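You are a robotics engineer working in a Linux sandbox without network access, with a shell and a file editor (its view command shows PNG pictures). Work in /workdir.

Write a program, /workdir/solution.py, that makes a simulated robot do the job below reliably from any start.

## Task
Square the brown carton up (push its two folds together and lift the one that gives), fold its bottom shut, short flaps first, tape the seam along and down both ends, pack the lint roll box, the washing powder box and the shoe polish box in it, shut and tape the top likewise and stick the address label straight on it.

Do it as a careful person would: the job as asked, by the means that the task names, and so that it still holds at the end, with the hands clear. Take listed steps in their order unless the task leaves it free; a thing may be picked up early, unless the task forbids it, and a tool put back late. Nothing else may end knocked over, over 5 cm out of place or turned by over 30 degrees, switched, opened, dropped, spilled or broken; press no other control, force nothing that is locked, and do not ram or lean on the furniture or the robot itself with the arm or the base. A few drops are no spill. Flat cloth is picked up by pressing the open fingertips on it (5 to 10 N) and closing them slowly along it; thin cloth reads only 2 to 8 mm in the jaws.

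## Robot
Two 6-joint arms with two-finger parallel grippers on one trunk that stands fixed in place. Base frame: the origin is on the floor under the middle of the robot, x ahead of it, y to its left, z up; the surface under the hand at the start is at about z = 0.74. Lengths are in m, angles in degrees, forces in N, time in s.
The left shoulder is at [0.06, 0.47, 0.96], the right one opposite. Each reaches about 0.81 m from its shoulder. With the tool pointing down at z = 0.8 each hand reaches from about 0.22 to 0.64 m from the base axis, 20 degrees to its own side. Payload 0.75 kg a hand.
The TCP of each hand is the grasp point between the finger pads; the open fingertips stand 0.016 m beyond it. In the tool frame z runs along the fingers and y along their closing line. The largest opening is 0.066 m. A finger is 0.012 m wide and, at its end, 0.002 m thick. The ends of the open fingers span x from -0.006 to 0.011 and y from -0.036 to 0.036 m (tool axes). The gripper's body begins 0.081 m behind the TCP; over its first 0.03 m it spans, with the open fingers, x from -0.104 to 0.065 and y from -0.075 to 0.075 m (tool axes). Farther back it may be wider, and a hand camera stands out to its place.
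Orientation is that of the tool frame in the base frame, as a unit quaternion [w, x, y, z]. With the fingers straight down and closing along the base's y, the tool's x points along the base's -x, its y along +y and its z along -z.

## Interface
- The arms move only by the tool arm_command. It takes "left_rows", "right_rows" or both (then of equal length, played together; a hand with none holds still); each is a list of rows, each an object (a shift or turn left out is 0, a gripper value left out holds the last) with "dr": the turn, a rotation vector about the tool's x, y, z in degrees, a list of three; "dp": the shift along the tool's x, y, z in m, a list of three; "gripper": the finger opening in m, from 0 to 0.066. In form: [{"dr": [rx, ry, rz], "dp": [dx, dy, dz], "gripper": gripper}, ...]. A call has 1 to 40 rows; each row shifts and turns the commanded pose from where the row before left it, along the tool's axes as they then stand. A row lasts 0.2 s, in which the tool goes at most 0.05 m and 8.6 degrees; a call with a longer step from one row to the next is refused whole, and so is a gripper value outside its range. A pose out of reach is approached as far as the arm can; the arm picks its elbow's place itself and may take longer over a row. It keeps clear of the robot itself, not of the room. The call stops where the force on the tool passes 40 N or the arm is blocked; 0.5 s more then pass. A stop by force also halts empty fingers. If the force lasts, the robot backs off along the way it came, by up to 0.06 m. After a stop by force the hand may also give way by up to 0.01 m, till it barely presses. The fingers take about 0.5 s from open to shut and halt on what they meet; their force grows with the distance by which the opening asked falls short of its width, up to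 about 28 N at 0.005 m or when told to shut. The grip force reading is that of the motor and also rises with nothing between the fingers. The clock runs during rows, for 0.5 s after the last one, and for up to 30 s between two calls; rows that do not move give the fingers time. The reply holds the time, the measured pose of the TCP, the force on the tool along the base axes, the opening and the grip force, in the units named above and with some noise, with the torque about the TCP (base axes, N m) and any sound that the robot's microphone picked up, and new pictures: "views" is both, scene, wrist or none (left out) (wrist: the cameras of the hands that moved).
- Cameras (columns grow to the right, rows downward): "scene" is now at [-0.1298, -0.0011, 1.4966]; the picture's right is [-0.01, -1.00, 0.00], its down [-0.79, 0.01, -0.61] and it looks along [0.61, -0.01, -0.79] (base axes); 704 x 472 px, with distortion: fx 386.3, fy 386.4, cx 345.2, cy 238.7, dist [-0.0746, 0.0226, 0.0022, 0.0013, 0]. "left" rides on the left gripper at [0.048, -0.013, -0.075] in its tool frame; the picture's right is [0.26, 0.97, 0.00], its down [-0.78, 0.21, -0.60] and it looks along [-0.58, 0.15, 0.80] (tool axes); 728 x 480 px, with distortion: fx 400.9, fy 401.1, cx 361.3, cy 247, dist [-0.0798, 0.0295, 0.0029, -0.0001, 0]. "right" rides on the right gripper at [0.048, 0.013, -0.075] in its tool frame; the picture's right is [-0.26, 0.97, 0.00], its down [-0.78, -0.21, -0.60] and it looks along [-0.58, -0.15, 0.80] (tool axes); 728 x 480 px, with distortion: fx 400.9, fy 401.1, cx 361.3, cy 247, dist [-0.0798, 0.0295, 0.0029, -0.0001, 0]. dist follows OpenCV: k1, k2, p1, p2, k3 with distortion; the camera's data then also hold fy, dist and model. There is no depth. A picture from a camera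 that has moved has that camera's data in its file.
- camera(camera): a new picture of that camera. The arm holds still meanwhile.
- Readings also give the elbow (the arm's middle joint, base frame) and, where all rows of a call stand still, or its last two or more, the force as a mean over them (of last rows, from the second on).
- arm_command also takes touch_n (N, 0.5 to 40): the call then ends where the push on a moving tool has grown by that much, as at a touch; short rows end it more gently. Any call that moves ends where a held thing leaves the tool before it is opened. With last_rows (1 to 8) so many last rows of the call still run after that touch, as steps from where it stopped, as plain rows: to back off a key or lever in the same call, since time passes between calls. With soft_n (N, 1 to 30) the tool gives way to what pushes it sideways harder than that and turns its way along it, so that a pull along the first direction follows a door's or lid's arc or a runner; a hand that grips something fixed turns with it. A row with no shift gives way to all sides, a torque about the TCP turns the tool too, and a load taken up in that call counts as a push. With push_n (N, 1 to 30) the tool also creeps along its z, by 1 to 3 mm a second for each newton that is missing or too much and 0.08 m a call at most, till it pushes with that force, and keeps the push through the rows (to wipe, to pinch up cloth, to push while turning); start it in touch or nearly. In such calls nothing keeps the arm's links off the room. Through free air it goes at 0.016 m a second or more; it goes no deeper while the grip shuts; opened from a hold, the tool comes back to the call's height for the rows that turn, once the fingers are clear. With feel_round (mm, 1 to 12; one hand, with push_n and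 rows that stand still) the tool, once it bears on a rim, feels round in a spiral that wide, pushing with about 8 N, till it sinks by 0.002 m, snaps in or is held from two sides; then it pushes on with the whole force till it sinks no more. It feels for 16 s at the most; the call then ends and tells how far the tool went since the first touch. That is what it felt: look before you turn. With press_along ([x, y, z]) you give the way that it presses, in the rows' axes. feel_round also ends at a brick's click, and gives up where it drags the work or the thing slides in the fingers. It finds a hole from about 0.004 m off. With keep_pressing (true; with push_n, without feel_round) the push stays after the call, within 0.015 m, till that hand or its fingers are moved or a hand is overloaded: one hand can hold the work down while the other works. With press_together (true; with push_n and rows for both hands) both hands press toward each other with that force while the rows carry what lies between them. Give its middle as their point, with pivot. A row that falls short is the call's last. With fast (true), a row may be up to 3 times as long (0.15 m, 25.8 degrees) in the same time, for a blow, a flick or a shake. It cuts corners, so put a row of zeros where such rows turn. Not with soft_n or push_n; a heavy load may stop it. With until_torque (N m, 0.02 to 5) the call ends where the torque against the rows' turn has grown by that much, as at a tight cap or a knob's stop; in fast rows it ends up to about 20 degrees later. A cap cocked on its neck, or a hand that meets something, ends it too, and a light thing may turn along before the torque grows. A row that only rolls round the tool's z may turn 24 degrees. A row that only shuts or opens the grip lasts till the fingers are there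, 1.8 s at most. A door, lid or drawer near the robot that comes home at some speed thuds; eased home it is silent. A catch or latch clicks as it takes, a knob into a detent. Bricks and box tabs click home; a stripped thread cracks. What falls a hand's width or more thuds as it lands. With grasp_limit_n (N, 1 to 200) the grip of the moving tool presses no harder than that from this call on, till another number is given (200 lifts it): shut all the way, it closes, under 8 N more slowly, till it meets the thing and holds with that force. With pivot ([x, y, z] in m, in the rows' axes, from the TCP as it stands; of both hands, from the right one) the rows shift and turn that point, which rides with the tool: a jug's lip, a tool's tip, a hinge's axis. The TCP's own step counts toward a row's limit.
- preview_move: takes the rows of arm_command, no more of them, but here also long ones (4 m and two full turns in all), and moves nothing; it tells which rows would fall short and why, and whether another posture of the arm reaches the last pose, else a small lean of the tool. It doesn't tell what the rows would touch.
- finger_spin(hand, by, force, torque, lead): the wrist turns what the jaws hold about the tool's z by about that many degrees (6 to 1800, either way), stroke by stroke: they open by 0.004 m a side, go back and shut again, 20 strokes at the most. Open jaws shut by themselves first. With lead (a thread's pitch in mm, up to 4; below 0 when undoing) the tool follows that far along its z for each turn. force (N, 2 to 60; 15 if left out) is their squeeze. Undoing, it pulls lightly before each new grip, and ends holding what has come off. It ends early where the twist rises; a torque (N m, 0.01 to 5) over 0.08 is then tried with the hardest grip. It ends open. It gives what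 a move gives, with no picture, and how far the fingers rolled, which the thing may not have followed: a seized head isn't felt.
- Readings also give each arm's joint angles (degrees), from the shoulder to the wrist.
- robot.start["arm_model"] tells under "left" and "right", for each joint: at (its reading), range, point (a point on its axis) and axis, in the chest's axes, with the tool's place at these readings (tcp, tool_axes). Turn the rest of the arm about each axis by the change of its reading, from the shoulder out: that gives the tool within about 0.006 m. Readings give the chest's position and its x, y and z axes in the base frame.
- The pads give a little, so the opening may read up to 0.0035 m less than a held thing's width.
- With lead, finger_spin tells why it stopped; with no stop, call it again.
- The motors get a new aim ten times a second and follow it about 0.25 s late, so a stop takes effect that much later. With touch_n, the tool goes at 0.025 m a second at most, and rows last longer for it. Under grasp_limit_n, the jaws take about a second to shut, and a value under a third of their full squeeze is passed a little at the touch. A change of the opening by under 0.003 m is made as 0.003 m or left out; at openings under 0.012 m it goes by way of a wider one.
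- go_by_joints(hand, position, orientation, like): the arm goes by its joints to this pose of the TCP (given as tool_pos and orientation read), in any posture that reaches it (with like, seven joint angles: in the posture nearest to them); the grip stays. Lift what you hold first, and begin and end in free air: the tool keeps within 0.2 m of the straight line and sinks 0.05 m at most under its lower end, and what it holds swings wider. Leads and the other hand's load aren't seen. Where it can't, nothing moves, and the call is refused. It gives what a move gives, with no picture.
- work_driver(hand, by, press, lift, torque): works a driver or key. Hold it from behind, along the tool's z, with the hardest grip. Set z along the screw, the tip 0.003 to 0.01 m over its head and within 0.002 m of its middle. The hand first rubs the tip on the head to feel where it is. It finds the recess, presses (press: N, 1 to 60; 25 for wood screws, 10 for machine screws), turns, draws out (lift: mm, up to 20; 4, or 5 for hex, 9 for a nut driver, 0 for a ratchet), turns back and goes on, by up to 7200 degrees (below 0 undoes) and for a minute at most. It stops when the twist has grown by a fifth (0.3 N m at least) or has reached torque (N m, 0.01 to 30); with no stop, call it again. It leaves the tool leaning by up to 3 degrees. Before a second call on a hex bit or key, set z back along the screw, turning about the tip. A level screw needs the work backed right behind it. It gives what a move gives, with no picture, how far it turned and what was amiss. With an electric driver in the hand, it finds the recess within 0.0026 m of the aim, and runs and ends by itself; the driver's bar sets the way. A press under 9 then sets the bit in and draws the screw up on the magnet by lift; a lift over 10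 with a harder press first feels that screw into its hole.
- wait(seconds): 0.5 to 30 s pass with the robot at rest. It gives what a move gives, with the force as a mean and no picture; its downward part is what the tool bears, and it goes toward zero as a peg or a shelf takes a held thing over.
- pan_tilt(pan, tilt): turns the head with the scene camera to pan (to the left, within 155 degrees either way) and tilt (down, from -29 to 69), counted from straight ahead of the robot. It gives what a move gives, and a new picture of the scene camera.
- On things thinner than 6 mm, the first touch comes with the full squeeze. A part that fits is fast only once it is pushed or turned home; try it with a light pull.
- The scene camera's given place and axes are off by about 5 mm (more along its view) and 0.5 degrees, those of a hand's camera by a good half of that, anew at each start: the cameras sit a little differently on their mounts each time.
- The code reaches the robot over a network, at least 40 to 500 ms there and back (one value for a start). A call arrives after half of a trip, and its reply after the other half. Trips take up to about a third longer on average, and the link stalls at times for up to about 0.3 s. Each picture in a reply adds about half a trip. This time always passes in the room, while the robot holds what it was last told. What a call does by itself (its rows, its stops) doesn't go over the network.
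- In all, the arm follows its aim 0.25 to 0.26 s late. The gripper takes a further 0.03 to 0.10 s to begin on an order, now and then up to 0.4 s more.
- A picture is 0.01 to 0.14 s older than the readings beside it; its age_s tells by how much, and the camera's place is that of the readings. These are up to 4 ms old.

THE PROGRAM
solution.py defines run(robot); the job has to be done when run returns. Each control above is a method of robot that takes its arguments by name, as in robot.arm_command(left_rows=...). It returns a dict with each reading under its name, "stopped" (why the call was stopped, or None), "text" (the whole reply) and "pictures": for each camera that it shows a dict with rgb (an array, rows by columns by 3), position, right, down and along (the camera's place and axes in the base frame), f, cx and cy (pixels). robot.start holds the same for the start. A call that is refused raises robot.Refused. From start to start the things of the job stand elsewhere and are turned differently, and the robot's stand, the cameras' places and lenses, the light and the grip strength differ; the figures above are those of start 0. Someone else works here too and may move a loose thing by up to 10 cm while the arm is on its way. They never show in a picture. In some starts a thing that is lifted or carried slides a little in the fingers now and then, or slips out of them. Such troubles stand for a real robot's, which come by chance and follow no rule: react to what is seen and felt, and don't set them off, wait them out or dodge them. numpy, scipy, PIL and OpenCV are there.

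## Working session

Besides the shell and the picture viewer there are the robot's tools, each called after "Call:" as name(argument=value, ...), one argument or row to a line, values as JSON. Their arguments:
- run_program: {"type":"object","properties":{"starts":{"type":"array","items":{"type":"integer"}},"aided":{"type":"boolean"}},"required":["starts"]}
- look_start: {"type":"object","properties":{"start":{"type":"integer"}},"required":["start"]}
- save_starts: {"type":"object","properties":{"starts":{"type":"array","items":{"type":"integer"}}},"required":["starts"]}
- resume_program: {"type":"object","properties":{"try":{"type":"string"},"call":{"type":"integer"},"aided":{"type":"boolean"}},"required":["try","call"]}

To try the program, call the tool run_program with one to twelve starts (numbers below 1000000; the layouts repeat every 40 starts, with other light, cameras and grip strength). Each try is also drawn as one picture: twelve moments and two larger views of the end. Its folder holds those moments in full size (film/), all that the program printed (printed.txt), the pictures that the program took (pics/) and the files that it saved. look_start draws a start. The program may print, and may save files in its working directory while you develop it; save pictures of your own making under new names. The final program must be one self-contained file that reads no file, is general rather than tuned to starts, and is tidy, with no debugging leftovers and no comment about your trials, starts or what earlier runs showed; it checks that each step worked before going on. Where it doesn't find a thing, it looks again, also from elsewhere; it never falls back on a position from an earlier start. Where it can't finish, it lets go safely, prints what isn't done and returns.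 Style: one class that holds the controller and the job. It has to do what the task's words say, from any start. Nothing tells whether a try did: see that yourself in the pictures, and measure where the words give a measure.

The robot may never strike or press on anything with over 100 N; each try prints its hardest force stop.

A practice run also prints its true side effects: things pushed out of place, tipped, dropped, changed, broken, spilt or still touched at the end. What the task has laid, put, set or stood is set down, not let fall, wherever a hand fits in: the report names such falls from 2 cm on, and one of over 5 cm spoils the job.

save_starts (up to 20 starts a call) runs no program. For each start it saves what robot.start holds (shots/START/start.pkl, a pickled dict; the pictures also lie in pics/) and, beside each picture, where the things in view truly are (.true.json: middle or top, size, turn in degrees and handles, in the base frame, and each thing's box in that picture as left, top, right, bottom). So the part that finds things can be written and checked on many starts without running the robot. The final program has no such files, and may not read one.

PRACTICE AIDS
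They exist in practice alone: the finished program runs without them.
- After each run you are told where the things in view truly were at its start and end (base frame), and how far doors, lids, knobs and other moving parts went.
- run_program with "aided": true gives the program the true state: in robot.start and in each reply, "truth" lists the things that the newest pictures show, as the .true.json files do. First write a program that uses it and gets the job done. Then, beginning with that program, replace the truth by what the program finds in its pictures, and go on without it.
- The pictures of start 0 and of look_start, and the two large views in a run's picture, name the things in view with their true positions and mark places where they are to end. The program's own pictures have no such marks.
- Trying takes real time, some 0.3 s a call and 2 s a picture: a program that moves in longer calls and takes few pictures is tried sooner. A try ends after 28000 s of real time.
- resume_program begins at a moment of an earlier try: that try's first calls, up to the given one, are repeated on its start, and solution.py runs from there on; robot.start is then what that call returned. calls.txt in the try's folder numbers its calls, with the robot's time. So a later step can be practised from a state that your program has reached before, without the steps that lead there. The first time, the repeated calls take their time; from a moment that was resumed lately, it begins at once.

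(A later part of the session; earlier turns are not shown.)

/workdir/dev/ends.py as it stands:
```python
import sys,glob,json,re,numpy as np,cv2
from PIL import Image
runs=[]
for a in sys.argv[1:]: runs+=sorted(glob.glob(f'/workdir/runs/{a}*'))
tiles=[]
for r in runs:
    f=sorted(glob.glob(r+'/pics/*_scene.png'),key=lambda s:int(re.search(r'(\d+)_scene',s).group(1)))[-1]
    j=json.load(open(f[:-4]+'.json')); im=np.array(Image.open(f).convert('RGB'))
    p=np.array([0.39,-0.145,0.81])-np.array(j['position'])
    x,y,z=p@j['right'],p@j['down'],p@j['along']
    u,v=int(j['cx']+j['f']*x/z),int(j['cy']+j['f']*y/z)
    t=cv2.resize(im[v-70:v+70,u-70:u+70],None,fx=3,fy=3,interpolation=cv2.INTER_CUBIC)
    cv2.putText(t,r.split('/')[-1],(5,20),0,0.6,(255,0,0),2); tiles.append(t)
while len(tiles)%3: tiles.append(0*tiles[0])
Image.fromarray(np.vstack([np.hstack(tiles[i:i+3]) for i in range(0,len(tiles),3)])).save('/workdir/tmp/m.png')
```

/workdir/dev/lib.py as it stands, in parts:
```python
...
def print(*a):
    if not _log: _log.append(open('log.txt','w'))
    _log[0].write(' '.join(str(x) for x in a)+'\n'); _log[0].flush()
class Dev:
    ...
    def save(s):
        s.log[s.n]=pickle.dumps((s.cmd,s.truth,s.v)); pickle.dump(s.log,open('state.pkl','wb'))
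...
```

```bash
cd /workdir && python dev/ends.py 206_ && python - <<'E'
import glob,re
for r in sorted(glob.glob('runs/206_*')):
    P=sorted(glob.glob(r+'/pics/*.png'),key=lambda p:int(p.split('/')[-1].split('_')[0])); s=''.join(p.split('_')[-1][0] for p in P)
    print(r,len(re.findall('rssslsssssssssssr',s)),s[25:])
    if r.endswith('394'): print([p.split('/')[-1] for p in P[-45:]])
E
cat src/i_tape.py
```

```text
runs/206_start320 2 rssssssssssssssrssslsssssssssssrssllssssslssssssssssssssssrrrrssssssssrsssssssssssssssssrssslsssssssssssrslsssssssss
runs/206_start323 2 ssslrssssssssssssssrssslsssssssssssrrrllssssssssslssssssssrssssssrsssssssssssssssssrssslsssssssssssrssslsssssssssssrslsssssssss
runs/206_start324 2 rrllssllssslrssssssssssssssrssslsssssssssssrllsssssssslssssssrssssssrsssssssssssssssssrssslsssssssssssrslsssssssss
runs/206_start327 2 slrssssssssssssssrssslsssssssssssrrrsssssssrrrssssssrssssssrsssssssssssssssssrssslsssssssssssrslsssssssss
runs/206_start331 2 rssssssssssssssrssslsssssssssssrssllssssssslsssssslssssssrrssssrsssssrsssssrrsssssssssssssssssrssslsssssssssssrslsssssssss
runs/206_start333 2 slrssssssssssssssrssslsssssssssssrssssllssssssslsssssslssssssrsssssssssssssssssssrssslsssssssssssrslsssssssss
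runs/206_start340 2 ssslrssssssssssssssrssslsssssssssssrssssllssssssslsssssslssssssrsssssssssssssssssssrssslsssssssssssrslsssssssss
runs/206_start344 2 rssssssssssssssrssslsssssssssssrssllllssssssslsssssslssssssrsssssssssssssssssrssslsssssssssssrslsssssssss
runs/206_start350 1 ssllssslrssssssssssssssrssslsssssssssssrssssssllsllssssssslsssssslsssssslslslsssssssssssssssssrssslsssssssssssssrslsssssssss
runs/206_start354 2 slrssssssssssssssrssslsssssssssssrllsssllssssslssssssssssrrrssrssssssrsssssssssssssssssssrssslsssssssssssrslsssssssss
runs/206_start356 2 slrssslrssssssssssssssrssslsssssssssssrssssssslssssssrrrssssssrsssssssssssssssssssrssslsssssssssssrslsssssssss
runs/206_start394 2 slrssssssssssssssrssslsssssssssssrllssssslssssssssssrrrssssrrsssssssssrsrsssssssssssssssssrssslsssssssssssrrr
['580_scene.png', '594_scene.png', '603_scene.png', '614_scene.png', '615_scene.png', '619_scene.png', '620_right.png', '633_scene.png', '637_right.png', '647_scene.png', '658_scene.png', '659_scene.png', '667_scene.png', '678_scene.png', '679_scene.png', '686_scene.png', '704_scene.png', '711_scene.png', '723_scene.png', '730_scene.png', '741_scene.png', '752_scene.png', '767_scene.png', '773_scene.png', '783_scene.png', '795_scene.png', '810_right.png', '811_scene.png', '820_scene.png', '822_scene.png', '823_left.png', '834_scene.png', '836_scene.png', '843_scene.png', '845_scene.png', '847_scene.png', '849_scene.png', '867_scene.png', '868_scene.png', '869_scene.png', '870_scene.png', '871_scene.png', '875_right.png', '880_right.png', '885_right.png']

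    # Taping

    def gun_path(self, place, swing, slip=NONE, spin=180):
        """Waypoints that take the lying gun by its handle and raise it about its nose, till it has that swing in the jaws."""
        nose, last = vec(*place[:2], TABLE) + turn(Z, place[2]) @ vec(NOSE, GRIP[1], 0), (105 - swing) / 1.5

        def raised(share, side, yaw, slew):
            axes = turn(Z, place[2] + slew * share)
            return at(nose + axes @ turn(Y, last * share) @ (vec(GRIP[0] - NOSE, 0, GRIP[2] + 0.029) + slip), axes @ turn(Z, yaw)
                      @ turn(X, side * (1 - share)) @ turn(Y, 15 - 0.5 * last * share) @ DOWN @ turn(Z, spin), NONE)

        arcs = [[raised(share, *(way * vec(*choice))) for share in np.linspace(0, 1, 5)]
                for choice in ((0, 0, 0), (0, 0, 12), (3, 2, 14), (6, 3, 16)) for way in (1, -1)]
        back = -0.04 * heading(place[2])
        return self.easiest("right", [[shifted(arc[0], 0.08 * Z), *arc, shifted(arc[-1], 0.12 * Z + back)] for arc in arcs], 0.3)

    def hold_gun(self, pose):
        self.gun = vec(*pose)
        origin, axes = gun_in_hand(self.gun)
        self.held["right"] = placed(GUN_SPHERES, (origin, axes))
        self.payload["right"] = 4.0, origin + axes @ vec(0.02, -0.01, 0)

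    def dangling(self, pitch):
        """The waypoint at which the gun hangs beside the carton, in line with the seam."""
        return at(DANGLING, sloping(heading(self.carton[2] - 90), pitch), NONE)

    def measure_gun(self):
        """Finds how the gun sits in the jaws; false if it isn't there."""
        place, axes, _ = self.pose("right")

        def model(p):
            origin, turned = gun_in_hand(p)
            return gun_shape(place + axes @ origin, axes @ turned)

        views = [self.look(head=(-15, 45)), self.look("left")]
        views[1]["arms"][0] = self.spheres("left", self.joints("left"), OPEN + 0.02)
        pose, quality = max((fit(views, model, (self.gun[0] + swing, 0, 0, self.gun[3], 0), (5, 3, 1, 0.008, 0.003), "gun")
                             for swing in (0, -8, 8)), key=lambda found: found[1])
        log("gun", pose, quality); self.gun_truth()
        if quality > 0.2:
            self.hold_gun(pose)
        return quality > 0.2

    def raise_gun(self, path, swing):
        """Takes the gun up along a path; false if it doesn't come."""
        if not self.trace("right", [self.aim["right"], *path], self.aim_joints["right"]):
            self.approach("right", path)
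        self.go("right", shifted(path[1], 0.04 * Z))
        self.settle("right")
        self.pinch("right", path[1:2], 15)
        self.hold_gun((swing + 3, 0, 0, *SLIP)); self.peek_gun()
        if not self.go("right", *path[2:-1], step=0.015, hold=1):
            self.lay_gun(path[1::-1])
            return False
        self.set_grip("right", 0); self.peek_gun()
        self.go("right", path[-1])
        self.forget("gun"); self.mark("raised")
        return True

    def lay_gun(self, path):
        self.go("right", *path[:-1], step=0.012, hold=1); self.peek('red tape gun')
        self.gun = None
        self.let_go("right", 0.055, 0.09 * Z)

    def take_gun(self):
        """Picks the gun up and brings it to the far end of the seam."""
        swing = self.plan_swing()
        for _ in range(5):
            with contextlib.suppress(GunDropped):
                self.approach("right", self.gun_path(self.things["gun"], swing), 0.055)
                if self.refine("gun", "right", "scene") and self.raise_gun(self.gun_path(self.things["gun"], swing), swing):
                    self.approach("right", [self.dangling(90), self.dangling(55)])
                    self.carton_stayed(0.03)
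                    self.go("right", self.dangling(55), self.rolling(*SEAM[0]), hold=2)
                    if self.measure_gun():
                        return
                    self.put_gun_back()
            self.restore_gun()
        raise Failed("the tape gun can't be picked up")

    def topple_gun(self, place, lie):
        """Tips the gun from its edge onto a side."""
        origin, axes = lying_gun(place, lie)
        along, handle = heading(place[2]), origin + axes @ GRIP
        for way in (-np.sign(lie), np.sign(lie)):
            edge = vec(*place[:2], TABLE) + 0.024 * way * heading(place[2] - 90)
            arc = [at(edge + tip @ (handle - edge), tip @ turn(Z, wrap(place[2], 180)) @ DOWN, NONE)
                   for tip in (turn(along, way * angle) for angle in (0, 15, 30, 48))]
            if self.workable("right", [shifted(arc[0], 0.1 * Z), *arc], 0, opening=0.03, ignore=["gun"], fingers=False):
                self.approach("right", [shifted(arc[0], 0.1 * Z), *arc], OPEN)
                self.pinch("right", arc[:1], 15)
                self.go("right", *arc[1:], step=0.006, hold=1)
                return self.let_go("right", away=0.1 * Z)
        raise Failed("the fallen tape gun is out of reach")

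    def bring_gun_home(self, place, lie):
        """Lays the gun in its own place with its hub up. To be turned over, it hangs straight from the fingertips."""
        swing, slip = (0, vec(-0.025, 0, 0.009)) if lie else (32, NONE)
        place = place + (lie > 0) * 2 * GRIP[1] * heading(place[2] - 90)
        for spin in (180, 0):
            up = self.gun_path(place, swing, slip, spin)
            down = self.gun_path(self.gun_home, swing, slip + SLIP[0] / 2 * X, spin + lie)[::-1]
            if self.workable("right", up, 0, opening=0.055, ignore=["gun"], fingers=False) and self.trace("right", down):
                self.approach("right", up, 0.055)
                if self.raise_gun(up, swing):
                    self.approach("right", down); self.peek_gun()
                    self.lay_gun(down)
                return
        raise Failed("the fallen tape gun is out of reach")

    def restore_gun(self):
        """Sees to it that the gun lies in its own place with its hub up."""
        for _ in range(6):
            self.let_go("right", 0.055, 0.03 * Z)
            self.rest("right")
            self.forget("gun")
            self.follow_carton()
            place, lie = self.find_fallen_gun()
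            if lie == 0 and np.all(np.abs(place - self.gun_home) < (0.022, 0.022, 12)):
                return self.note("gun", place)
            self.obstacles["gun"] = bounds(gun_model(lie)(place)[0], place[2])
            with contextlib.suppress(GunDropped):
                (self.topple_gun if lie % 180 else self.bring_gun_home)(place, lie)
        raise Failed("the tape gun doesn't get back to its place")

    def plan_swing(self):
        """The least swing of the gun in the jaws that lets the arm reach the whole seam; with less they hold it firmer."""
        for self.least_swing in range(28, 50, 3):
            self.gun = vec(self.least_swing, 0, 0, *SLIP)
            if any(ease(path) > 0.4 for path in self.trace("right", [self.rolling(*stage) for stage in SEAM])):
                break
        self.gun = None; log("least swing", self.least_swing)
        return self.least_swing

    def put_gun_back(self):
        path = self.gun_path(self.gun_home, self.gun[0], self.gun[3] * X)[::-1]
        self.go("right", self.dangling(55), self.dangling(90))
        self.approach("right", path)
        self.lay_gun(path)
        self.note("gun", self.gun_home)

    def rolling(self, s, z, lean, push=0.0, press=0.0, skew=0.0):
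        """The waypoint with the roller's axis at s along the seam and z over it, and the gun leaning back.

        A push along the seam turns the gun a little in the jaws. In the air and at the near end it is canted to spare the arm."""
        middle, along, _ = self.rim()
        pose = self.gun + vec(0, np.interp(lean, (0, 20), (1, 0)) - 1.3 * push, 0, 0, 0)
        cant = max(np.interp(lean, (-26, 10), (1.5, 0)),
                   self.least_swing - pose[0] + np.interp(lean, (-50, -33), (7, 0)) + np.interp(z, (0.015, 0.035), (0, 12)))
        origin, axes = gun_in_hand(pose)
        upright = turn(Z, -skew) @ frame(heading(self.carton[2] + 90), x=along * sin(lean) - Z * cos(lean))
        return at(middle + s * along + z * Z, upright @ turn(Y, cant) @ axes.T, origin + axes @ ROLLER, push * along - press * Z)

    def roll(self, *stages, skew=0.0):
        """Runs the roller through stages; true if tape was heard to come off the roll."""
        self.heard.clear()
        self.go("right", *(self.rolling(*stage, skew=skew) for stage in stages), step=0.008, angle=3, hold=1)
        self.peek_roller(stages[-1])
        return "rip" in "".join(self.heard)

    def roller_lead(self):
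        """How far the roller has run ahead of its aim, as it does when it loses what it bears on."""
        origin, axes = gun_in_hand(self.gun)
        roller = origin + axes @ ROLLER
        lead = self.point("right", roller) - self.aim["right"][0] - self.aim["right"][1] @ roller
        log("lead", lead @ self.rim()[1], lead[2])
        return lead

    def steadying(self):
        """Waypoints on which the left hand holds the carton down beside the seam."""
        middle, along, right = self.rim()
        hold = at(middle + 0.04 * along - 0.055 * right, sloping(heading(self.carton[2] + 124), 42), TIP_EDGE, -19 * Z)
        return [shifted(hold, 0.04 * Z), shifted(hold, NONE), hold]

    def tape_far_end(self):
        """Sticks the tape's end to the far wall and rolls it over the edge; tells where on the seam the roller then stands.

        The gun is skewed so that the push doesn't swing it aside in the jaws. If no tape comes, it tries to either side."""
        wall, along = -LONG - ROLLER_RADIUS, self.rim()[1]
        for push, aside, skew in ((4.8, 0, 11), (5.4, -0.005, 11), (6, -0.016, 10), (6, 0.012, 3), (6.5, -0.008, 0)):
            self.gun[4] += aside
            self.roll((-0.16, TAIL, 18), skew=skew)
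            self.settle("right")
            self.roll((wall - 0.005, TAIL, 18), (wall, TAIL, 18, push), skew=skew)
            wall += np.clip(self.roller_lead() @ along, -0.008, 0.008)
            if self.roll((wall, TAIL, 18, push), (wall, -0.016, 18, push), (wall, -0.009, 18, 3.6), skew=skew):
                break
            self.roll((-0.16, -0.009, 18), SEAM[0])
            self.measure_gun()
        else:
            raise Failed("the tape doesn't take on the far end")
        on_wall = self.roller_lead()
        for z in (0.006, 0.012, 0.018, 0.024):
            self.roll((wall, z, 18, 3.2), skew=skew / 2)
            if (self.roller_lead() - on_wall) @ along > 0.013:
                break
        for s, rise in ((-0.088, 0.01), (-0.08, 0.016), (-0.072, 0.024)):
            self.roll((s - 0.006, z + rise, 18), (s, ON_TOP, 18, 0.5, 1), (s, ON_TOP, 18, 0.5, 8))
            lead = self.roller_lead()
            if lead @ along > -0.01 and lead[2] > -0.018:
                return s
            self.roll((wall, z + rise, 18))
        raise Failed("the roller doesn't get onto the carton")

    def roller_astray(self, s):
        """How far the roller's black end stands beside its track; nought if that doesn't show clearly."""
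        view, (middle, along, right), cells = self.look(), self.rim(), np.linspace(-0.034, 0.034, 69)
        grid = middle + ON_TOP * Z + (s + cells)[:, None, None] * along + (ROLLER_END + cells)[:, None] * right
        shade = sample(view["colour"], project(view, grid))[..., 2]
        spot = (cv2.GaussianBlur(shade, (0, 0), 8) - cv2.GaussianBlur(shade, (0, 0), 3))[10:-10, 16:-16]
        i, j = np.add(np.unravel_index(spot.argmax(), spot.shape), (10, 16))
        log("steer", s, cells[i].round(3), cells[j].round(3), spot.max().round(2), in_sight(view, grid[i, j][None])[0]); self.gun_truth()
        return cells[j] if spot.max() > 0.3 and in_sight(view, grid[i, j][None])[0] else 0.0

    def roll_on_top(self, sink, *stages):
        """Rolls on by places and leans with an even push; sink is how much higher than reckoned the top has proved so far.

        A roller far off its track means that the gun has swung in the jaws, which is made good with the push taken off."""
        for s, lean in stages:
            sink = np.clip(sink + self.roller_lead()[2] + 0.003, -0.012, 0.006)
            stage = (s, ON_TOP + sink, lean, 0.5, np.interp(lean, (-26, 4), (9, 8.5)))
            self.roll(stage)
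            astray = self.roller_astray(s)
            if abs(astray) > 0.0085:
                self.roll(stage[:3])
                self.gun[0] += np.degrees(np.clip(astray, -0.014, 0.014) / (ROLLER - GRIP)[0])
                self.roll(stage[:3], stage)
            else:
                self.gun[4] -= 0.8 * astray
        return sink

    def tape_near_end(self, sink):
        """Rolls the tape over the near edge and down the wall, and tips the gun so that its blade cuts it."""
        wall, sink = LONG + ROLLER_RADIUS, np.clip(sink + self.roller_lead()[2], -0.012, 0.006)
        below, tail, along = sink - 0.018, sink + TAIL, self.rim()[1]
        self.roll((wall - 0.032, ON_TOP + sink, -45, 0, 7.5))
        on_top = self.roller_lead()
        for s in wall + np.arange(-3, 4) * 0.008:
            self.roll((s, ON_TOP + sink, -45, 0, 7.5))
            if (self.roller_lead() - on_top) @ (along - Z) > 0.008:
                break
        for lean in range(-67, -58, 2):
            paths = self.trace("right", [self.rolling(s + 0.018, below, lean), self.rolling(wall, tail, lean, -4.8)])
            if any(self.room("right", path, ignore=["carton"]).min() > 0.01 for path in paths):
                break
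        self.roll((s + 0.018, sink - 0.006, -50), (s + 0.018, below, lean))
        self.settle("right", but=[along], rounds=2)
        self.roll((wall, below, lean, -4.8))
        self.roll((wall, tail, lean, -4.8))
        self.roll((wall + 0.05, tail + 0.006, -32))
        self.go("right", *(self.rolling(*stage) for stage in ((wall + 0.05, 0.04, -32), (0, 0.07, 0), (-0.17, 0.04, 5))))

    def lay_tape(self):
        """Lays one strip up the far end, along the seam and down the near end."""
        sink = self.roll_on_top(0, (self.tape_far_end(), 18), (-0.035, 15)); self.mark("half")
        self.lift_off("left", 0.04)
        path = self.steadying()
        self.approach("left", path, 0)
        self.go("left", *path[1:], step=0.008)
        self.carton_stayed(0.008)
        sink = self.roll_on_top(sink, (0, 4), (0.04, -13), (0.065, -26)); self.mark("edge")
        self.tape_near_end(sink)
        self.lift_off("left")

    def tape_share(self, view, first, last, offsets):
        """The share of a line along the seam or down an end where tape shows, against the bare card on both sides."""
        right = self.rim()[2]

        def tint(offset):
            return sample(view["colour"], project(view, np.linspace(first, last, 20) + offset * right))[:, :2].sum(1)

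        return np.mean(np.max([tint(offset) for offset in offsets], 0) - np.median([tint(-0.058), tint(0.058)]) > 0.14)

    def taped(self):
        """Whether the flaps stay shut and tape shows all along the seam and down both ends."""
        self.rest(*HANDS)
        view, fits = self.look(), []
        for angle in (90, 50):
            self.carton[6:] = angle
            fits.append(self.fit_carton(view, search=not fits or fits[0][1] < 0.25))
        self.carton = best_fit(fits, -1)
        self.find_carton()
        if self.carton[6] < 90:
            return False
        (middle, along, _), near, out = self.rim(), self.look(), heading(self.carton[2] + 165)
        shares = [self.tape_share(near, middle - 0.104 * along, middle + 0.104 * along, [offset]) for offset in (-0.005, 0.005)]
        behind = [at(middle - LONG * along + 0.1 * out + 0.01 * Z, frame(-0.2 * out - Z, x=out))]
        if not self.trace("right", behind):
            log("tape [ unreachable", shares)
            return False
        self.approach("right", behind, OPEN)
        shares += [self.tape_share(view, edge - 0.008 * Z, edge - 0.036 * Z, (-0.015, 0, 0.015))
                   for view, edge in ((near, middle + LONG * along), (self.look("right"), middle - LONG * along))]
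        log("tape", np.array(shares))
        return min(shares) > 0.85

    def tape(self):
        """Tapes the seam that the left hand holds shut, and once more if the strip leaves a gap."""
        for attempt in range(3):
            if attempt:
                if np.any(np.abs(self.carton[:3] - self.shutting_place()) > (0.025, 0.025, 6)):
                    self.lift_across(self.shutting_place())
                    if self.taped():
                        return
                self.hold_shut()
            self.take_gun(); self.mark("ready")
            try:
                self.lay_tape()
                self.put_gun_back()
            except GunDropped:
                self.lift_off("left", 0.04)
            self.restore_gun()
            if self.taped():
                return
        raise Failed("the tape doesn't cover the seam and both ends")
```

View /workdir/tmp/m.png

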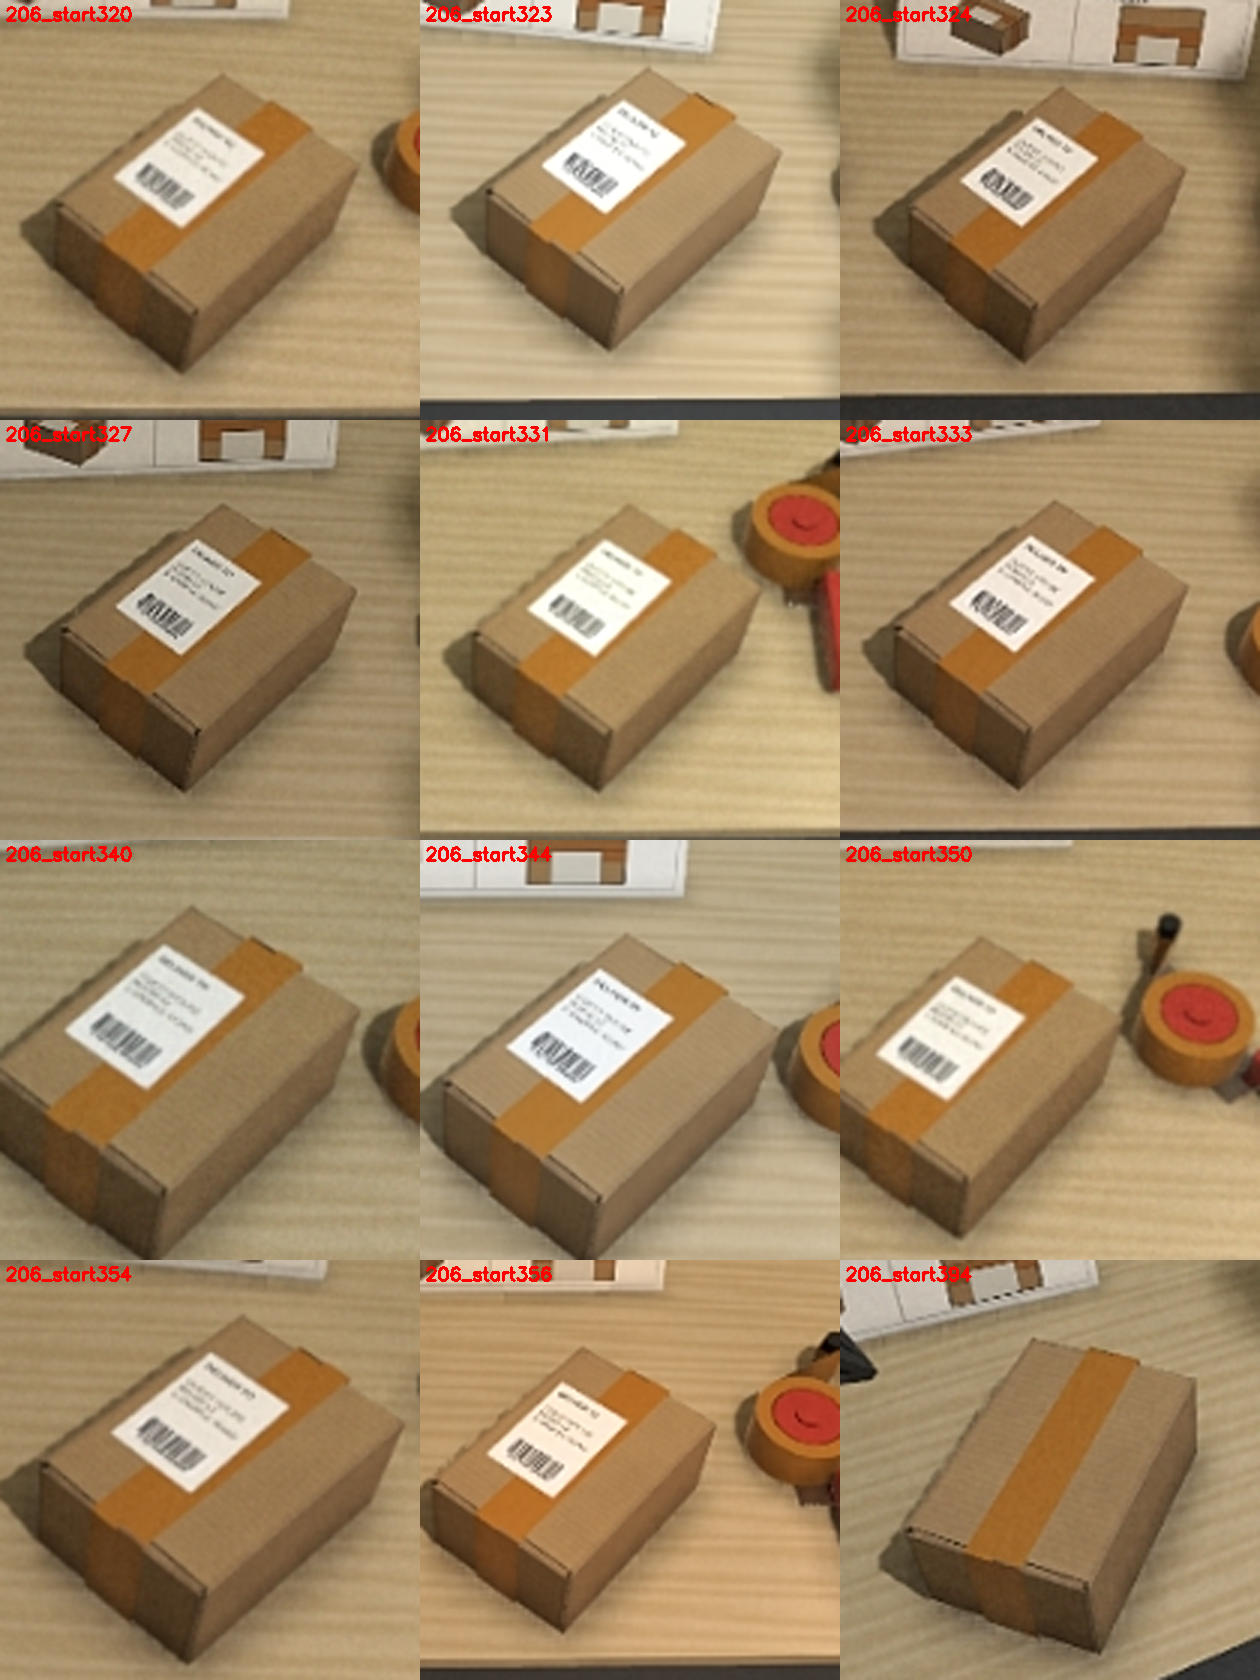

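View /workdir/runs/206_start394/film.png

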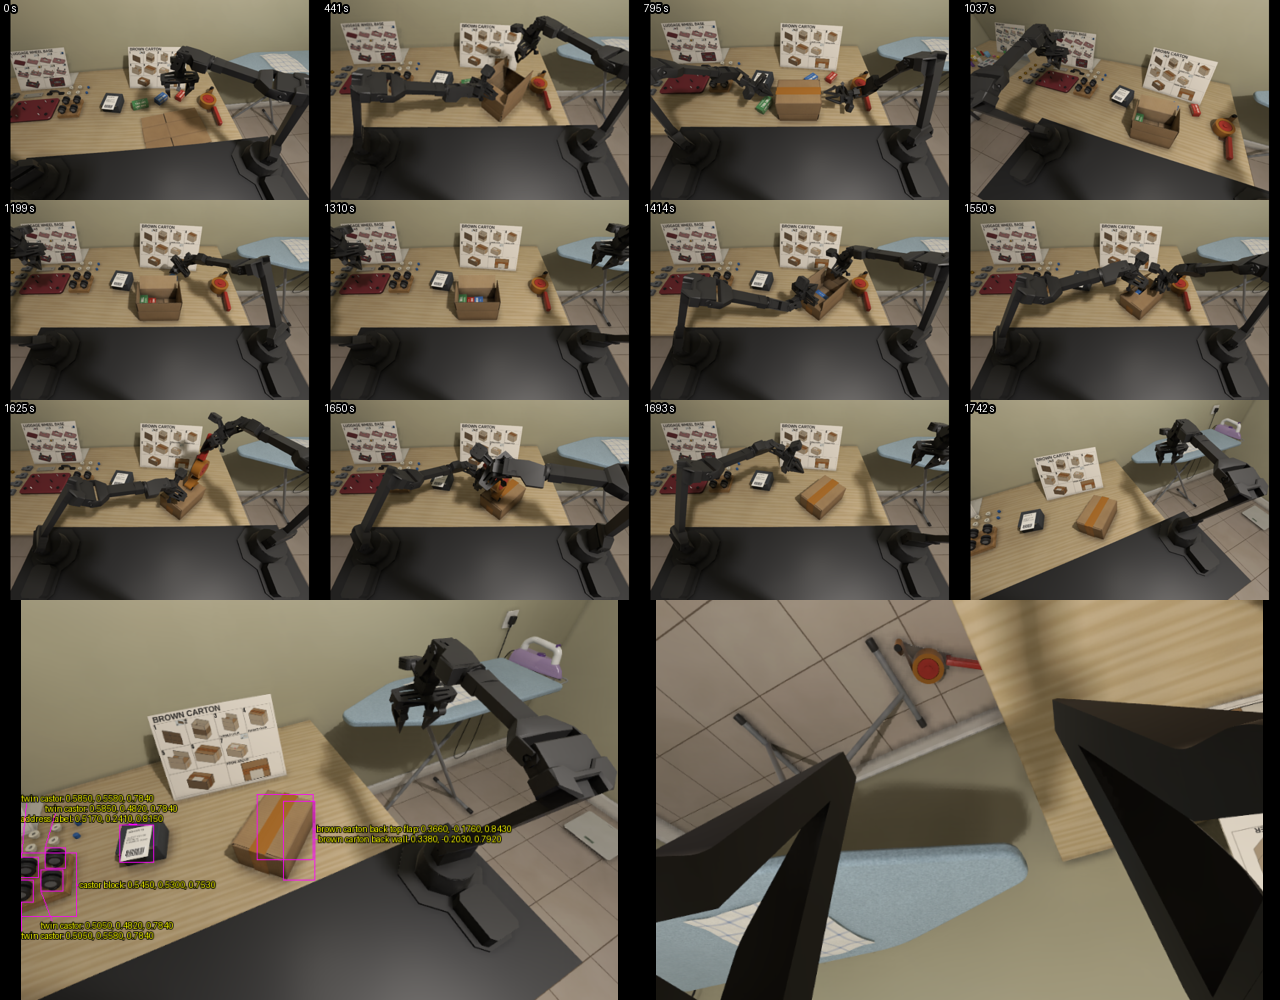

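```bash
cd /workdir && sed -n 845,872p runs/206_start394/calls.txt | cut -c1-260; echo; sed -n 334,364p runs/206_start394/calls.txt | cut -c1-260; python - <<'E'
import glob,re
for n in ('323','350'):
    r='runs/206_start'+n
    P=sorted(glob.glob(r+'/pics/*.png'),key=lambda p:int(p.split('/')[-1].split('_')[0]))
    print(n,[p.split('/')[-1][:-4] for p in P[-48:]])
E
cat dev/mos.py
```

```text
845 1727.3 s arm_command
846 1728.2 s go_by_joints
847 1731.0 s arm_command
848 1732.0 s go_by_joints
849 1732.2 s camera
850 1735.0 s arm_command
851 1736.0 s go_by_joints
852 1741.1 s arm_command
853 1742.1 s go_by_joints

334 696.8 s camera
335 698.8 s arm_command
336 703.4 s arm_command
337 704.4 s go_by_joints
338 704.6 s camera
339 709.7 s arm_command
340 710.6 s go_by_joints
341 712.8 s arm_command
342 717.3 s arm_command
343 718.3 s go_by_joints
344 718.6 s camera
345 720.0 s arm_command
346 721.2 s arm_command
347 722.4 s arm_command
348 723.5 s arm_command
349 724.5 s arm_command
350 726.5 s arm_command
351 727.7 s arm_command
352 731.4 s arm_command
353 735.8 s arm_command
354 737.0 s arm_command
355 738.5 s arm_command
356 739.9 s arm_command
357 740.1 s camera
358 743.4 s arm_command
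359 744.3 s go_by_joints
360 746.3 s arm_command
361 748.4 s arm_command
362 749.5 s go_by_joints
363 751.6 s go_by_joints
364 753.6 s go_by_joints
323 ['782_scene', '787_scene', '797_scene', '808_scene', '819_right', '820_scene', '829_scene', '831_scene', '832_left', '840_scene', '842_scene', '849_scene', '851_scene', '853_scene', '855_scene', '878_scene', '879_scene', '882_scene', '883_scene', '887_scene', '894_right', '895_scene', '907_scene', '909_scene', '910_left', '919_scene', '921_scene', '928_scene', '930_scene', '932_scene', '934_scene', '958_scene', '959_scene', '962_scene', '963_scene', '964_scene', '968_right', '969_scene', '973_left', '974_scene', '982_scene', '984_scene', '999_scene', '1000_scene', '1010_scene', '1011_scene', '1020_scene', '1021_scene']
350 ['676_left', '691_scene', '702_scene', '703_scene', '711_scene', '722_scene', '723_scene', '730_scene', '745_scene', '752_scene', '764_scene', '771_scene', '785_scene', '796_scene', '809_scene', '814_scene', '821_scene', '836_scene', '846_right', '847_scene', '856_scene', '858_scene', '859_left', '866_scene', '868_scene', '875_scene', '877_scene', '879_scene', '881_scene', '902_scene', '903_scene', '921_scene', '922_scene', '927_scene', '928_scene', '929_scene', '933_right', '934_scene', '938_left', '939_scene', '947_scene', '950_scene', '964_scene', '965_scene', '977_scene', '978_scene', '988_scene', '989_scene']
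import sys
from PIL import Image
run=sys.argv[1]; fs=sys.argv[2:]
ims=[Image.open(f'/workdir/runs/{run}/pics/{f}.png').convert('RGB') for f in fs]
W=728;H=480
m=Image.new('RGB',(2*W,(len(ims)+1)//2*H))
for i,im in enumerate(ims): m.paste(im,((i%2)*W,(i//2)*H))
m.save('/workdir/tmp/m.png')
```

```bash
cd /workdir && ls src; grep -n "GunDropped" -r src | grep -v i_tape; grep -n "DANGLING\b" -r src | head; grep -n "def approach" -A45 src/*.py | cut -d- -f3- | cut -c1-170
```

```text
a_head.py
b_see.py
c_things.py
d_ctrl.py
e_look.py
f_boxes.py
g_square.py
h_flaps.py
i_tape.py
j_pack.py
k_label.py
l_job.py
src/a_head.py:40:class GunDropped(Failed):
src/d_ctrl.py:34:            raise GunDropped("the tape gun has slipped from the hand")
src/e_look.py:49:        for view in map(self.screened, self.views([self.gun_home, DANGLING], ["right"])):
src/i_tape.py:26:        return at(DANGLING, sloping(heading(self.carton[2] - 90), pitch), NONE)
src/c_things.py:19:NOSE, SLIP, DANGLING = 0.15, (-0.012, -0.004), vec(0.47, -0.37, 1.12)
src/d_ctrl.py:269:    def approach(self, hand, waypoints, grip=None):
        """Travels to the first waypoint, in the posture in which the arm can best follow them all."""
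        paths = self.trace(hand, waypoints)
        if not paths:
            raise Failed(f"the {hand} arm can't reach its work")
        best = max(paths, key=lambda path: ease(path) - np.abs(path[0] - self.aim_joints[hand]).sum() / 1500)
        self.travel(hand, best[0], grip)

    def rest(self, *hands):
        for hand in hands:
            if np.abs(self.aim_joints[hand] - REST).max() > 1:
                self.travel(hand, REST)

    def calibrate(self):
        """Finds the offsets of the joints and camera mounts from pictures taken in many postures."""
        self.obstacles["unseen"] = block((0.5, 0, 0.78), 0, (0.7, 1.4, 0.1))
        self.rest(*HANDS)
        shots = [self.shoot("scene", head) for head in ((15, 50), (-15, 50), (0, 55))]
        for hand in HANDS:
            for q in SURVEY:
                self.travel(hand, q)
                shots.append(self.shoot(hand))
            self.rest(hand)
        self.error, counts = adjust_bundle(shots)
        if counts[:2].min() < 100 or counts[2] < 20:
            raise Failed("the cameras could not be calibrated")
        for hand in HANDS:
            self.aim_joints[hand] = self.aim_joints[hand] + self.error[hand][:6]
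            self.aim[hand] = at(*forward(hand, self.aim_joints[hand])[:2], NONE)
        for camera, error in self.error.items():
            self.wood[camera] = wood_colour([corrected(shot, error) for shot in shots if shot["camera"] == camera])
```

```bash
cd /workdir && sed -n 808,842p runs/206_start394/calls.txt | cut -c1-200; echo; sed -n 304,334p runs/206_start394/calls.txt | cut -c1-200; sed -n 1,268p src/d_ctrl.py
```

```text
808 1642.7 s arm_command
809 1642.9 s camera
810 1646.8 s arm_command
811 1647.1 s camera
812 1650.2 s arm_command
813 1650.5 s camera
814 1654.2 s arm_command
815 1655.4 s arm_command
816 1656.5 s arm_command
817 1660.7 s arm_command
818 1661.9 s arm_command
819 1663.1 s arm_command
820 1664.7 s arm_command
821 1666.6 s arm_command
822 1670.4 s arm_command
823 1677.4 s arm_command
824 1680.4 s arm_command
825 1683.3 s arm_command
826 1685.1 s arm_command
827 1686.7 s arm_command
828 1687.8 s arm_command
829 1691.0 s arm_command
830 1692.0 s go_by_joints
831 1692.3 s camera
832 1692.8 s camera
833 1693.3 s camera
834 1695.0 s pan_tilt
835 1697.1 s pan_tilt
836 1699.2 s arm_command
837 1705.4 s arm_command
838 1706.3 s go_by_joints
839 1706.6 s camera
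840 1713.0 s arm_command
841 1714.0 s go_by_joints
842 1719.9 s arm_command

304 630.2 s arm_command
305 631.4 s arm_command
306 632.6 s arm_command
307 633.7 s arm_command
308 634.9 s arm_command
309 639.1 s arm_command
310 640.2 s arm_command
311 641.8 s arm_command
312 643.8 s arm_command
313 647.6 s arm_command
314 654.4 s arm_command
315 657.4 s arm_command
316 660.6 s arm_command
317 665.2 s arm_command
318 666.2 s go_by_joints
319 672.9 s arm_command
320 674.5 s arm_command
321 676.2 s arm_command
322 677.8 s arm_command
323 678.9 s arm_command
324 685.6 s arm_command
325 686.5 s go_by_joints
326 686.8 s camera
327 687.3 s camera
328 690.2 s go_by_joints
329 692.3 s go_by_joints
330 694.4 s go_by_joints
331 695.4 s go_by_joints
332 695.6 s camera
333 696.3 s camera
334 696.8 s camera


class Packer:
    """The controller of the two arms, and the job."""

    def __init__(self, robot):
        self.robot, self.reading, self.heard = robot, robot.start, []
        self.error = {camera: np.zeros(12) for camera in HANDS + ("scene",)}
        self.opening = {hand: OPEN for hand in HANDS}
        self.held = {hand: np.zeros((0, 4)) for hand in HANDS}
        self.payload = {hand: (0.0, NONE) for hand in HANDS}
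        self.felt = {hand: 0.0 for hand in HANDS}
        self.aim, self.aim_joints, self.sent, self.trim, self.drag = {}, {}, {}, {}, {}
        self.obstacles = {"platform": block((-0.117, 0, 0.79), 0, (0.6, 1.3, 0.086)),
                          "leaflets": block((0.96, 0, 0.85), 0, (0.4, 2, 0.3)),
                          "other work": block((0.6, 0.7, 0.78), 0, (0.56, 0.6, 0.1)),
                          "head": block((-0.25, 0, 1.3), 0, (0.3, 0.16, 0.9))}
        self.wood, self.things, self.way_back, self.filled = {}, {}, {}, LONG - 0.003
        self.carton = self.height = self.lower = self.gun = self.gun_home = self.gun_found = self.least_swing = None
        for hand in HANDS:
            self.adopt(hand)

    # Readings

    def call(self, control, **arguments):
        reply = getattr(self.robot, control)(**arguments)
        if "left_tool_pos" in reply:
            self.reading = reply
        self.heard += [line for line in reply["text"].split("\n") if line.startswith("heard")]
        if self.gun is not None and self.width("right") < 0.012:
            self.gun = None
            for hand in HANDS:
                self.adopt(hand)
            raise GunDropped("the tape gun has slipped from the hand")
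        return reply

    def read_pose(self, hand):
        w, x, y, z = self.reading[hand + "_orientation"]
        return np.array(self.reading[hand + "_tool_pos"]), Rotation.from_quat([x, y, z, w]).as_matrix()

    def joints(self, hand):
        """The true joint angles; the finer reading of the tool's pose sharpens them."""
        q = np.delete(self.reading[hand + "_joint angles"], 2)
        (place, axes), model = self.read_pose(hand), forward(hand, q)
        q = q + joint_change(hand, q, place - model[0], to_vector(axes @ model[1].T))
        return q + self.error[hand][:6]

    def pose(self, hand):
        return at(*forward(hand, self.joints(hand))[:2], NONE)

    def point(self, hand, tool_point=TIP):
        place, axes, _ = self.pose(hand)
        return place + axes @ tool_point

    def width(self, hand):
        return self.reading[hand + "_width"]

    def adopt(self, hand):
        """Takes the hand's present pose as its aim, as the robot does after a stop."""
        self.aim_joints[hand], self.aim[hand], self.sent[hand] = self.joints(hand), self.pose(hand), self.read_pose(hand)
        self.trim[hand], self.drag[hand] = np.zeros(6), np.zeros(6)

    def shoot(self, camera, head=None):
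        """A picture with its camera's pose as read; head is the pan and tilt for the scene camera."""
        if head is None or np.abs(np.subtract(self.reading["head pan, tilt"], head)).max() < 1:
            picture = self.call("camera", camera=camera)["pictures"][camera]
        else:
            picture = self.call("pan_tilt", pan=float(head[0]), tilt=float(head[1]))["pictures"][camera]
        shot = {key: picture[key] for key in ("f", "fy", "cx", "cy", "dist")}
        shot.update(camera=camera, rgb=np.ascontiguousarray(picture["rgb"], np.uint8), place=np.array(picture["position"]),
                    axes=frame(np.array(picture["along"]), x=np.array(picture["right"])), screens=[PLATFORM],
                    arms=[self.spheres(hand, self.joints(hand)) for hand in HANDS])
        if camera in HANDS:
            shot["q"] = self.joints(camera) - self.error[camera][:6]
        return shot

    # Room for the arms

    def spheres(self, hand, q, opening=None):
        """The hand, what it holds, the forearm and the upper arm (last twelve rows)."""
        tcp, axes, elbow, wrist = forward(hand, q)
        tool = np.r_[hand_spheres(self.opening[hand] if opening is None else opening), self.held[hand]]
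        return np.r_[placed(tool, (tcp, axes)), rod(wrist, elbow, 0.042, 7), rod(elbow, shoulder(hand), 0.045, 5)]

    def room(self, hand, path, opening=None, ignore=(), extra=(), fingers=True, partner=True):
        """The least distance from anything at each posture of a path."""
        boxes = [box for name, box in self.obstacles.items() if not name.startswith(tuple(ignore))] + list(extra)
        others = rod(shoulder(hand), shoulder(hand) - 0.12 * Z, 0.08, 3)
        if partner:
            others = np.r_[others, self.spheres(OTHER[hand], self.aim_joints[OTHER[hand]])]
        gaps = []
        for q in path:
            body = self.spheres(hand, q, opening)[0 if fingers else 10:]
            gap = min(gap_between(body[:-8], others), gap_between(body[:-13], body[-4:]),
                      (body[:, 2] - body[:, 3]).min() - TABLE, *(gap_to(body[:-2], box) for box in boxes))
            gaps.append(min(gap, gap_between(body, others[3:])) if partner else gap)
        return np.array(gaps)

    def trace(self, hand, waypoints, start=None):
        """The joint paths that follow waypoints: from a start, or with reach to spare for each bend of the wrist."""
        dense = [waypoints[0]]
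        for a, b in zip(waypoints, waypoints[1:]):
            count = steps(a, b, 0.03, 12)
            dense += [between(a, b, (i + 1) / count) for i in range(count)]
        paths = []
        for q in inverse(hand, dense[0]) if start is None else [start]:
            path = []
            for waypoint in dense:
                last, q = q, nearest(hand, waypoint, q, 0.008 if start is None else 0)
                if q is None or margin(q - self.error[hand][:6]) < 2 or np.abs(q - last).max() > 50:
                    break
                path.append(q)
            else:
                paths.append(np.array(path))
        return paths

    def workable(self, hand, waypoints, least=0.004, **options):
        return any(ease(path) > 0.15 and self.room(hand, path, partner=False, **options).min() > least
                   for path in self.trace(hand, waypoints))

    def easiest(self, hand, choices, enough=0.6):
        """The first list of waypoints that the arm follows with enough ease, or else the one with the most."""
        return max(choices,
                   key=lambda waypoints: min(enough, max((ease(path) for path in self.trace(hand, waypoints)), default=-9)))

    def route(self, hand, goal):
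        """Postures that lead through free air to the goal."""
        start, random = self.aim_joints[hand], np.random.default_rng(0)
        ends = self.room(hand, [start, goal]) - 0.004

        def free(a, b):
            path = np.linspace(a, b, int(np.abs(b - a).max() / 4) + 2)
            need = np.minimum(ends[0] + 0.001 * np.abs(path - start).max(1), ends[1] + 0.001 * np.abs(path - goal).max(1))
            return all(self.room(hand, [path[i]])[0] >= min(need[i], 0.03) for i in random.permutation(len(path)))

        if free(start, goal):
            return [goal]
        trees = [[start]], [[goal]]
        for attempt in range(3000):
            near, far = trees[attempt % 2], trees[1 - attempt % 2]
            branch = near[random.integers(len(near)) if attempt > 150 else 0]
            via = branch[-1] + random.random() * (far[0][0] - branch[-1]) * (attempt % 3 > 0)
            via = via + random.normal(size=6) * vec(15, 15, 15, 25, 20, 25) * min(2, 0.4 + attempt / 100)
            if margin(via) < 8 or via[2] < 20 or not free(branch[-1], via):
                continue
            near.append(branch + [via])
            for other in sorted(far, key=lambda b: np.abs(b[-1] - via).sum())[:2] + far[:1]:
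                if free(via, other[-1]):
                    way = near[-1] + other[::-1]
                    return (way[::-1] if attempt % 2 else way)[1:]
        raise Failed(f"the {hand} arm finds no free way")

    # Motion

    def command(self, hand, q, load):
        """The pose to ask for, so that the soft joints come to q and the tool exerts the load."""
        self.drag[hand] = np.clip(self.drag[hand] + (q - self.aim_joints[hand]) / 0.5, -1, 1)
        self.aim_joints[hand] = q
        weight, centre = self.payload[hand]
        load = load + np.r_[weight * Z, np.cross(forward(hand, q)[1] @ centre, weight * Z)]
        ask = (q - self.error[hand][:6] + SAG * own_weight(hand, q) + FRICTION * self.drag[hand] + self.trim[hand]
               + jacobian(hand, q).T @ load / STIFFNESS)
        return forward(hand, np.clip(ask, LIMITS[:, 0] + 0.3, LIMITS[:, 1] - 0.3))[:2]

    def play(self, poses, grip, **options):
        """Sends the hands through lists of commanded poses; false if the robot stopped short."""
        rows = {hand: [] for hand in poses}
        for goals in zip(*poses.values()):
            legs = {hand: (at(*self.sent[hand], NONE), at(*goal, NONE)) for hand, goal in zip(poses, goals)}
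            count = max(steps(a, b, 0.048, 8.3) for a, b in legs.values())
            for (hand, (a, b)), i in itertools.product(legs.items(), range(count)):
                (place, axes), self.sent[hand] = self.sent[hand], between(a, b, (i + 1) / count)[:2]
                rows[hand].append({"dp": (axes.T @ (self.sent[hand][0] - place)).tolist(),
                                   "dr": to_vector(axes.T @ self.sent[hand][1]).tolist(),
                                   **({"gripper": float(grip[hand])} if hand in grip else {})})
        self.opening.update(grip)
        for first in range(0, len(rows[next(iter(rows))]), 40):
            reply = self.call("arm_command", **{hand + "_rows": rows[hand][first:first + 40] for hand in rows}, **options)
            if reply["stopped"] or "out of reach" in reply["text"]:
                for hand in rows:
                    self.adopt(hand)
                return False
        return True

    def move(self, paths, step=0.02, angle=6, grip=None, hold=0, **options):
        """Moves the hands together along equally long lists of waypoints, by so much a row."""
        aims = {hand: [(self.aim[hand], self.aim_joints[hand])] for hand in paths}
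        for goals in zip(*paths.values()):
            legs = {hand: (aims[hand][-1][0], goal) for hand, goal in zip(paths, goals)}
            count = max(max(steps(a, b, step, angle), int(np.linalg.norm(b[2][:3] - a[2][:3]) / 3)) for a, b in legs.values())
            for (hand, (a, b)), i in itertools.product(legs.items(), range(count)):
                waypoint = between(a, b, (i + 1) / count)
                q = nearest(hand, waypoint, aims[hand][-1][1], -0.008)
                if q is None or margin(q - self.error[hand][:6]) < -3:
                    raise Failed(f"the {hand} arm can't follow its path")
                aims[hand].append((waypoint, q))
        poses = {}
        for hand, path in aims.items():
            poses[hand] = [self.command(hand, q, waypoint[2]) for waypoint, q in path[1:]]
            poses[hand] += poses[hand][-1:] * hold
            self.aim[hand] = path[-1][0]
        return self.play(poses, grip or {}, **options)

    def go(self, hand, *waypoints, grip=None, **options):
        return self.move({hand: waypoints}, grip=None if grip is None else {hand: grip}, **options)

    def shift(self, hand, by, **options):
        return self.go(hand, shifted(self.aim[hand], by), **options)

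    def set_grip(self, hand, opening, force=200):
        return self.go(hand, self.aim[hand], grip=opening, hold=3 if force == 200 else 6, grasp_limit_n=force)

    def settle(self, *hands, within=0.002, but=(), rounds=4):
        """Trims the command till the fingertips are at their aim, except along the given directions."""
        for _ in range(rounds):
            astray = {}
            for hand in hands:
                place, axes, _ = self.pose(hand)
                miss, twist = self.aim[hand][0] - place, to_vector(self.aim[hand][1] @ axes.T)
                for direction in but:
                    miss, twist = miss - direction * (direction @ miss), NONE
                if np.linalg.norm(miss) > within or np.linalg.norm(twist) > 600 * within:
                    change = joint_change(hand, self.aim_joints[hand], miss, twist)
                    turning_back = change * np.sign(self.drag[hand]) < -0.1
                    self.drag[hand] = np.where(turning_back, 0.35 * np.sign(change), self.drag[hand])
                    self.trim[hand] = np.clip(self.trim[hand] + 0.8 * change, -4, 4)
                    astray[hand] = [self.aim[hand]]
            if not astray or not self.move(astray, hold=1):
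                return

    def jump(self, hand, q):
        """Goes to a posture nearby by the joints, which also ties the rows' commanded pose down anew."""
        self.trim[hand] = np.zeros(6)
        place, axes = self.sent[hand] = self.command(hand, q, np.zeros(6))
        self.aim[hand] = at(*forward(hand, q)[:2], NONE)
        x, y, z, w = Rotation.from_matrix(axes).as_quat().tolist()
        try:
            stopped = self.call("go_by_joints", hand=hand, position=place.tolist(), orientation=[w, x, y, z],
                                like=np.insert(q - self.error[hand][:6], 2, 0).tolist())["stopped"]
        except self.robot.Refused:
            stopped = True
        if stopped:
            self.adopt(hand)
        return not stopped

    def swing(self, hand, goal):
        """Turns the joints evenly to a posture. Rows leave the bend of a straight wrist open, so it passes that by the joints."""
        def rest_of_way():
            return np.linspace(self.aim_joints[hand], goal, int(np.abs(goal - self.aim_joints[hand]).max() / 6) + 2)

        if np.abs(rest_of_way()[:, 4]).min() < 15 and all(self.jump(hand, q) for q in rest_of_way()[:0:-10][::-1]):
            return True
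        return (self.play({hand: [self.command(hand, q, np.zeros(6)) for q in rest_of_way()[1:]]}, {})
                and np.abs(self.joints(hand) - goal).max() < 40)

    def travel(self, hand, goal, grip=None):
        """Takes the arm through free air to a posture."""
        if grip is not None and grip != self.opening[hand]:
            self.set_grip(hand, grip)
        for _ in range(4):
            if all(self.swing(hand, via) for via in self.route(hand, goal)):
                self.jump(hand, goal)
                if np.abs(self.joints(hand) - goal).max() < 15:
                    return
            log("astray", self.joints(hand), goal)
            self.adopt(hand)
        raise Failed(f"the {hand} arm is held up on its way")
```

```bash
cd /workdir && python - <<'E'
from PIL import Image, ImageDraw
L=[('323','855_scene'),('323','879_scene'),('323','887_scene'),('323','964_scene'),('350','903_scene'),('350','922_scene'),('394','849_scene'),('394','868_scene')]
W=704;H=472
m=Image.new('RGB',(2*W,4*H))
for i,(r,f) in enumerate(L):
    im=Image.open(f'runs/206_start{r}/pics/{f}.png').convert('RGB'); ImageDraw.Draw(im).text((4,4),r+' '+f,fill='red'); m.paste(im,((i%2)*W,(i//2)*H))
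m.save('tmp/m2.png')
E
```

```text
(no output)
```

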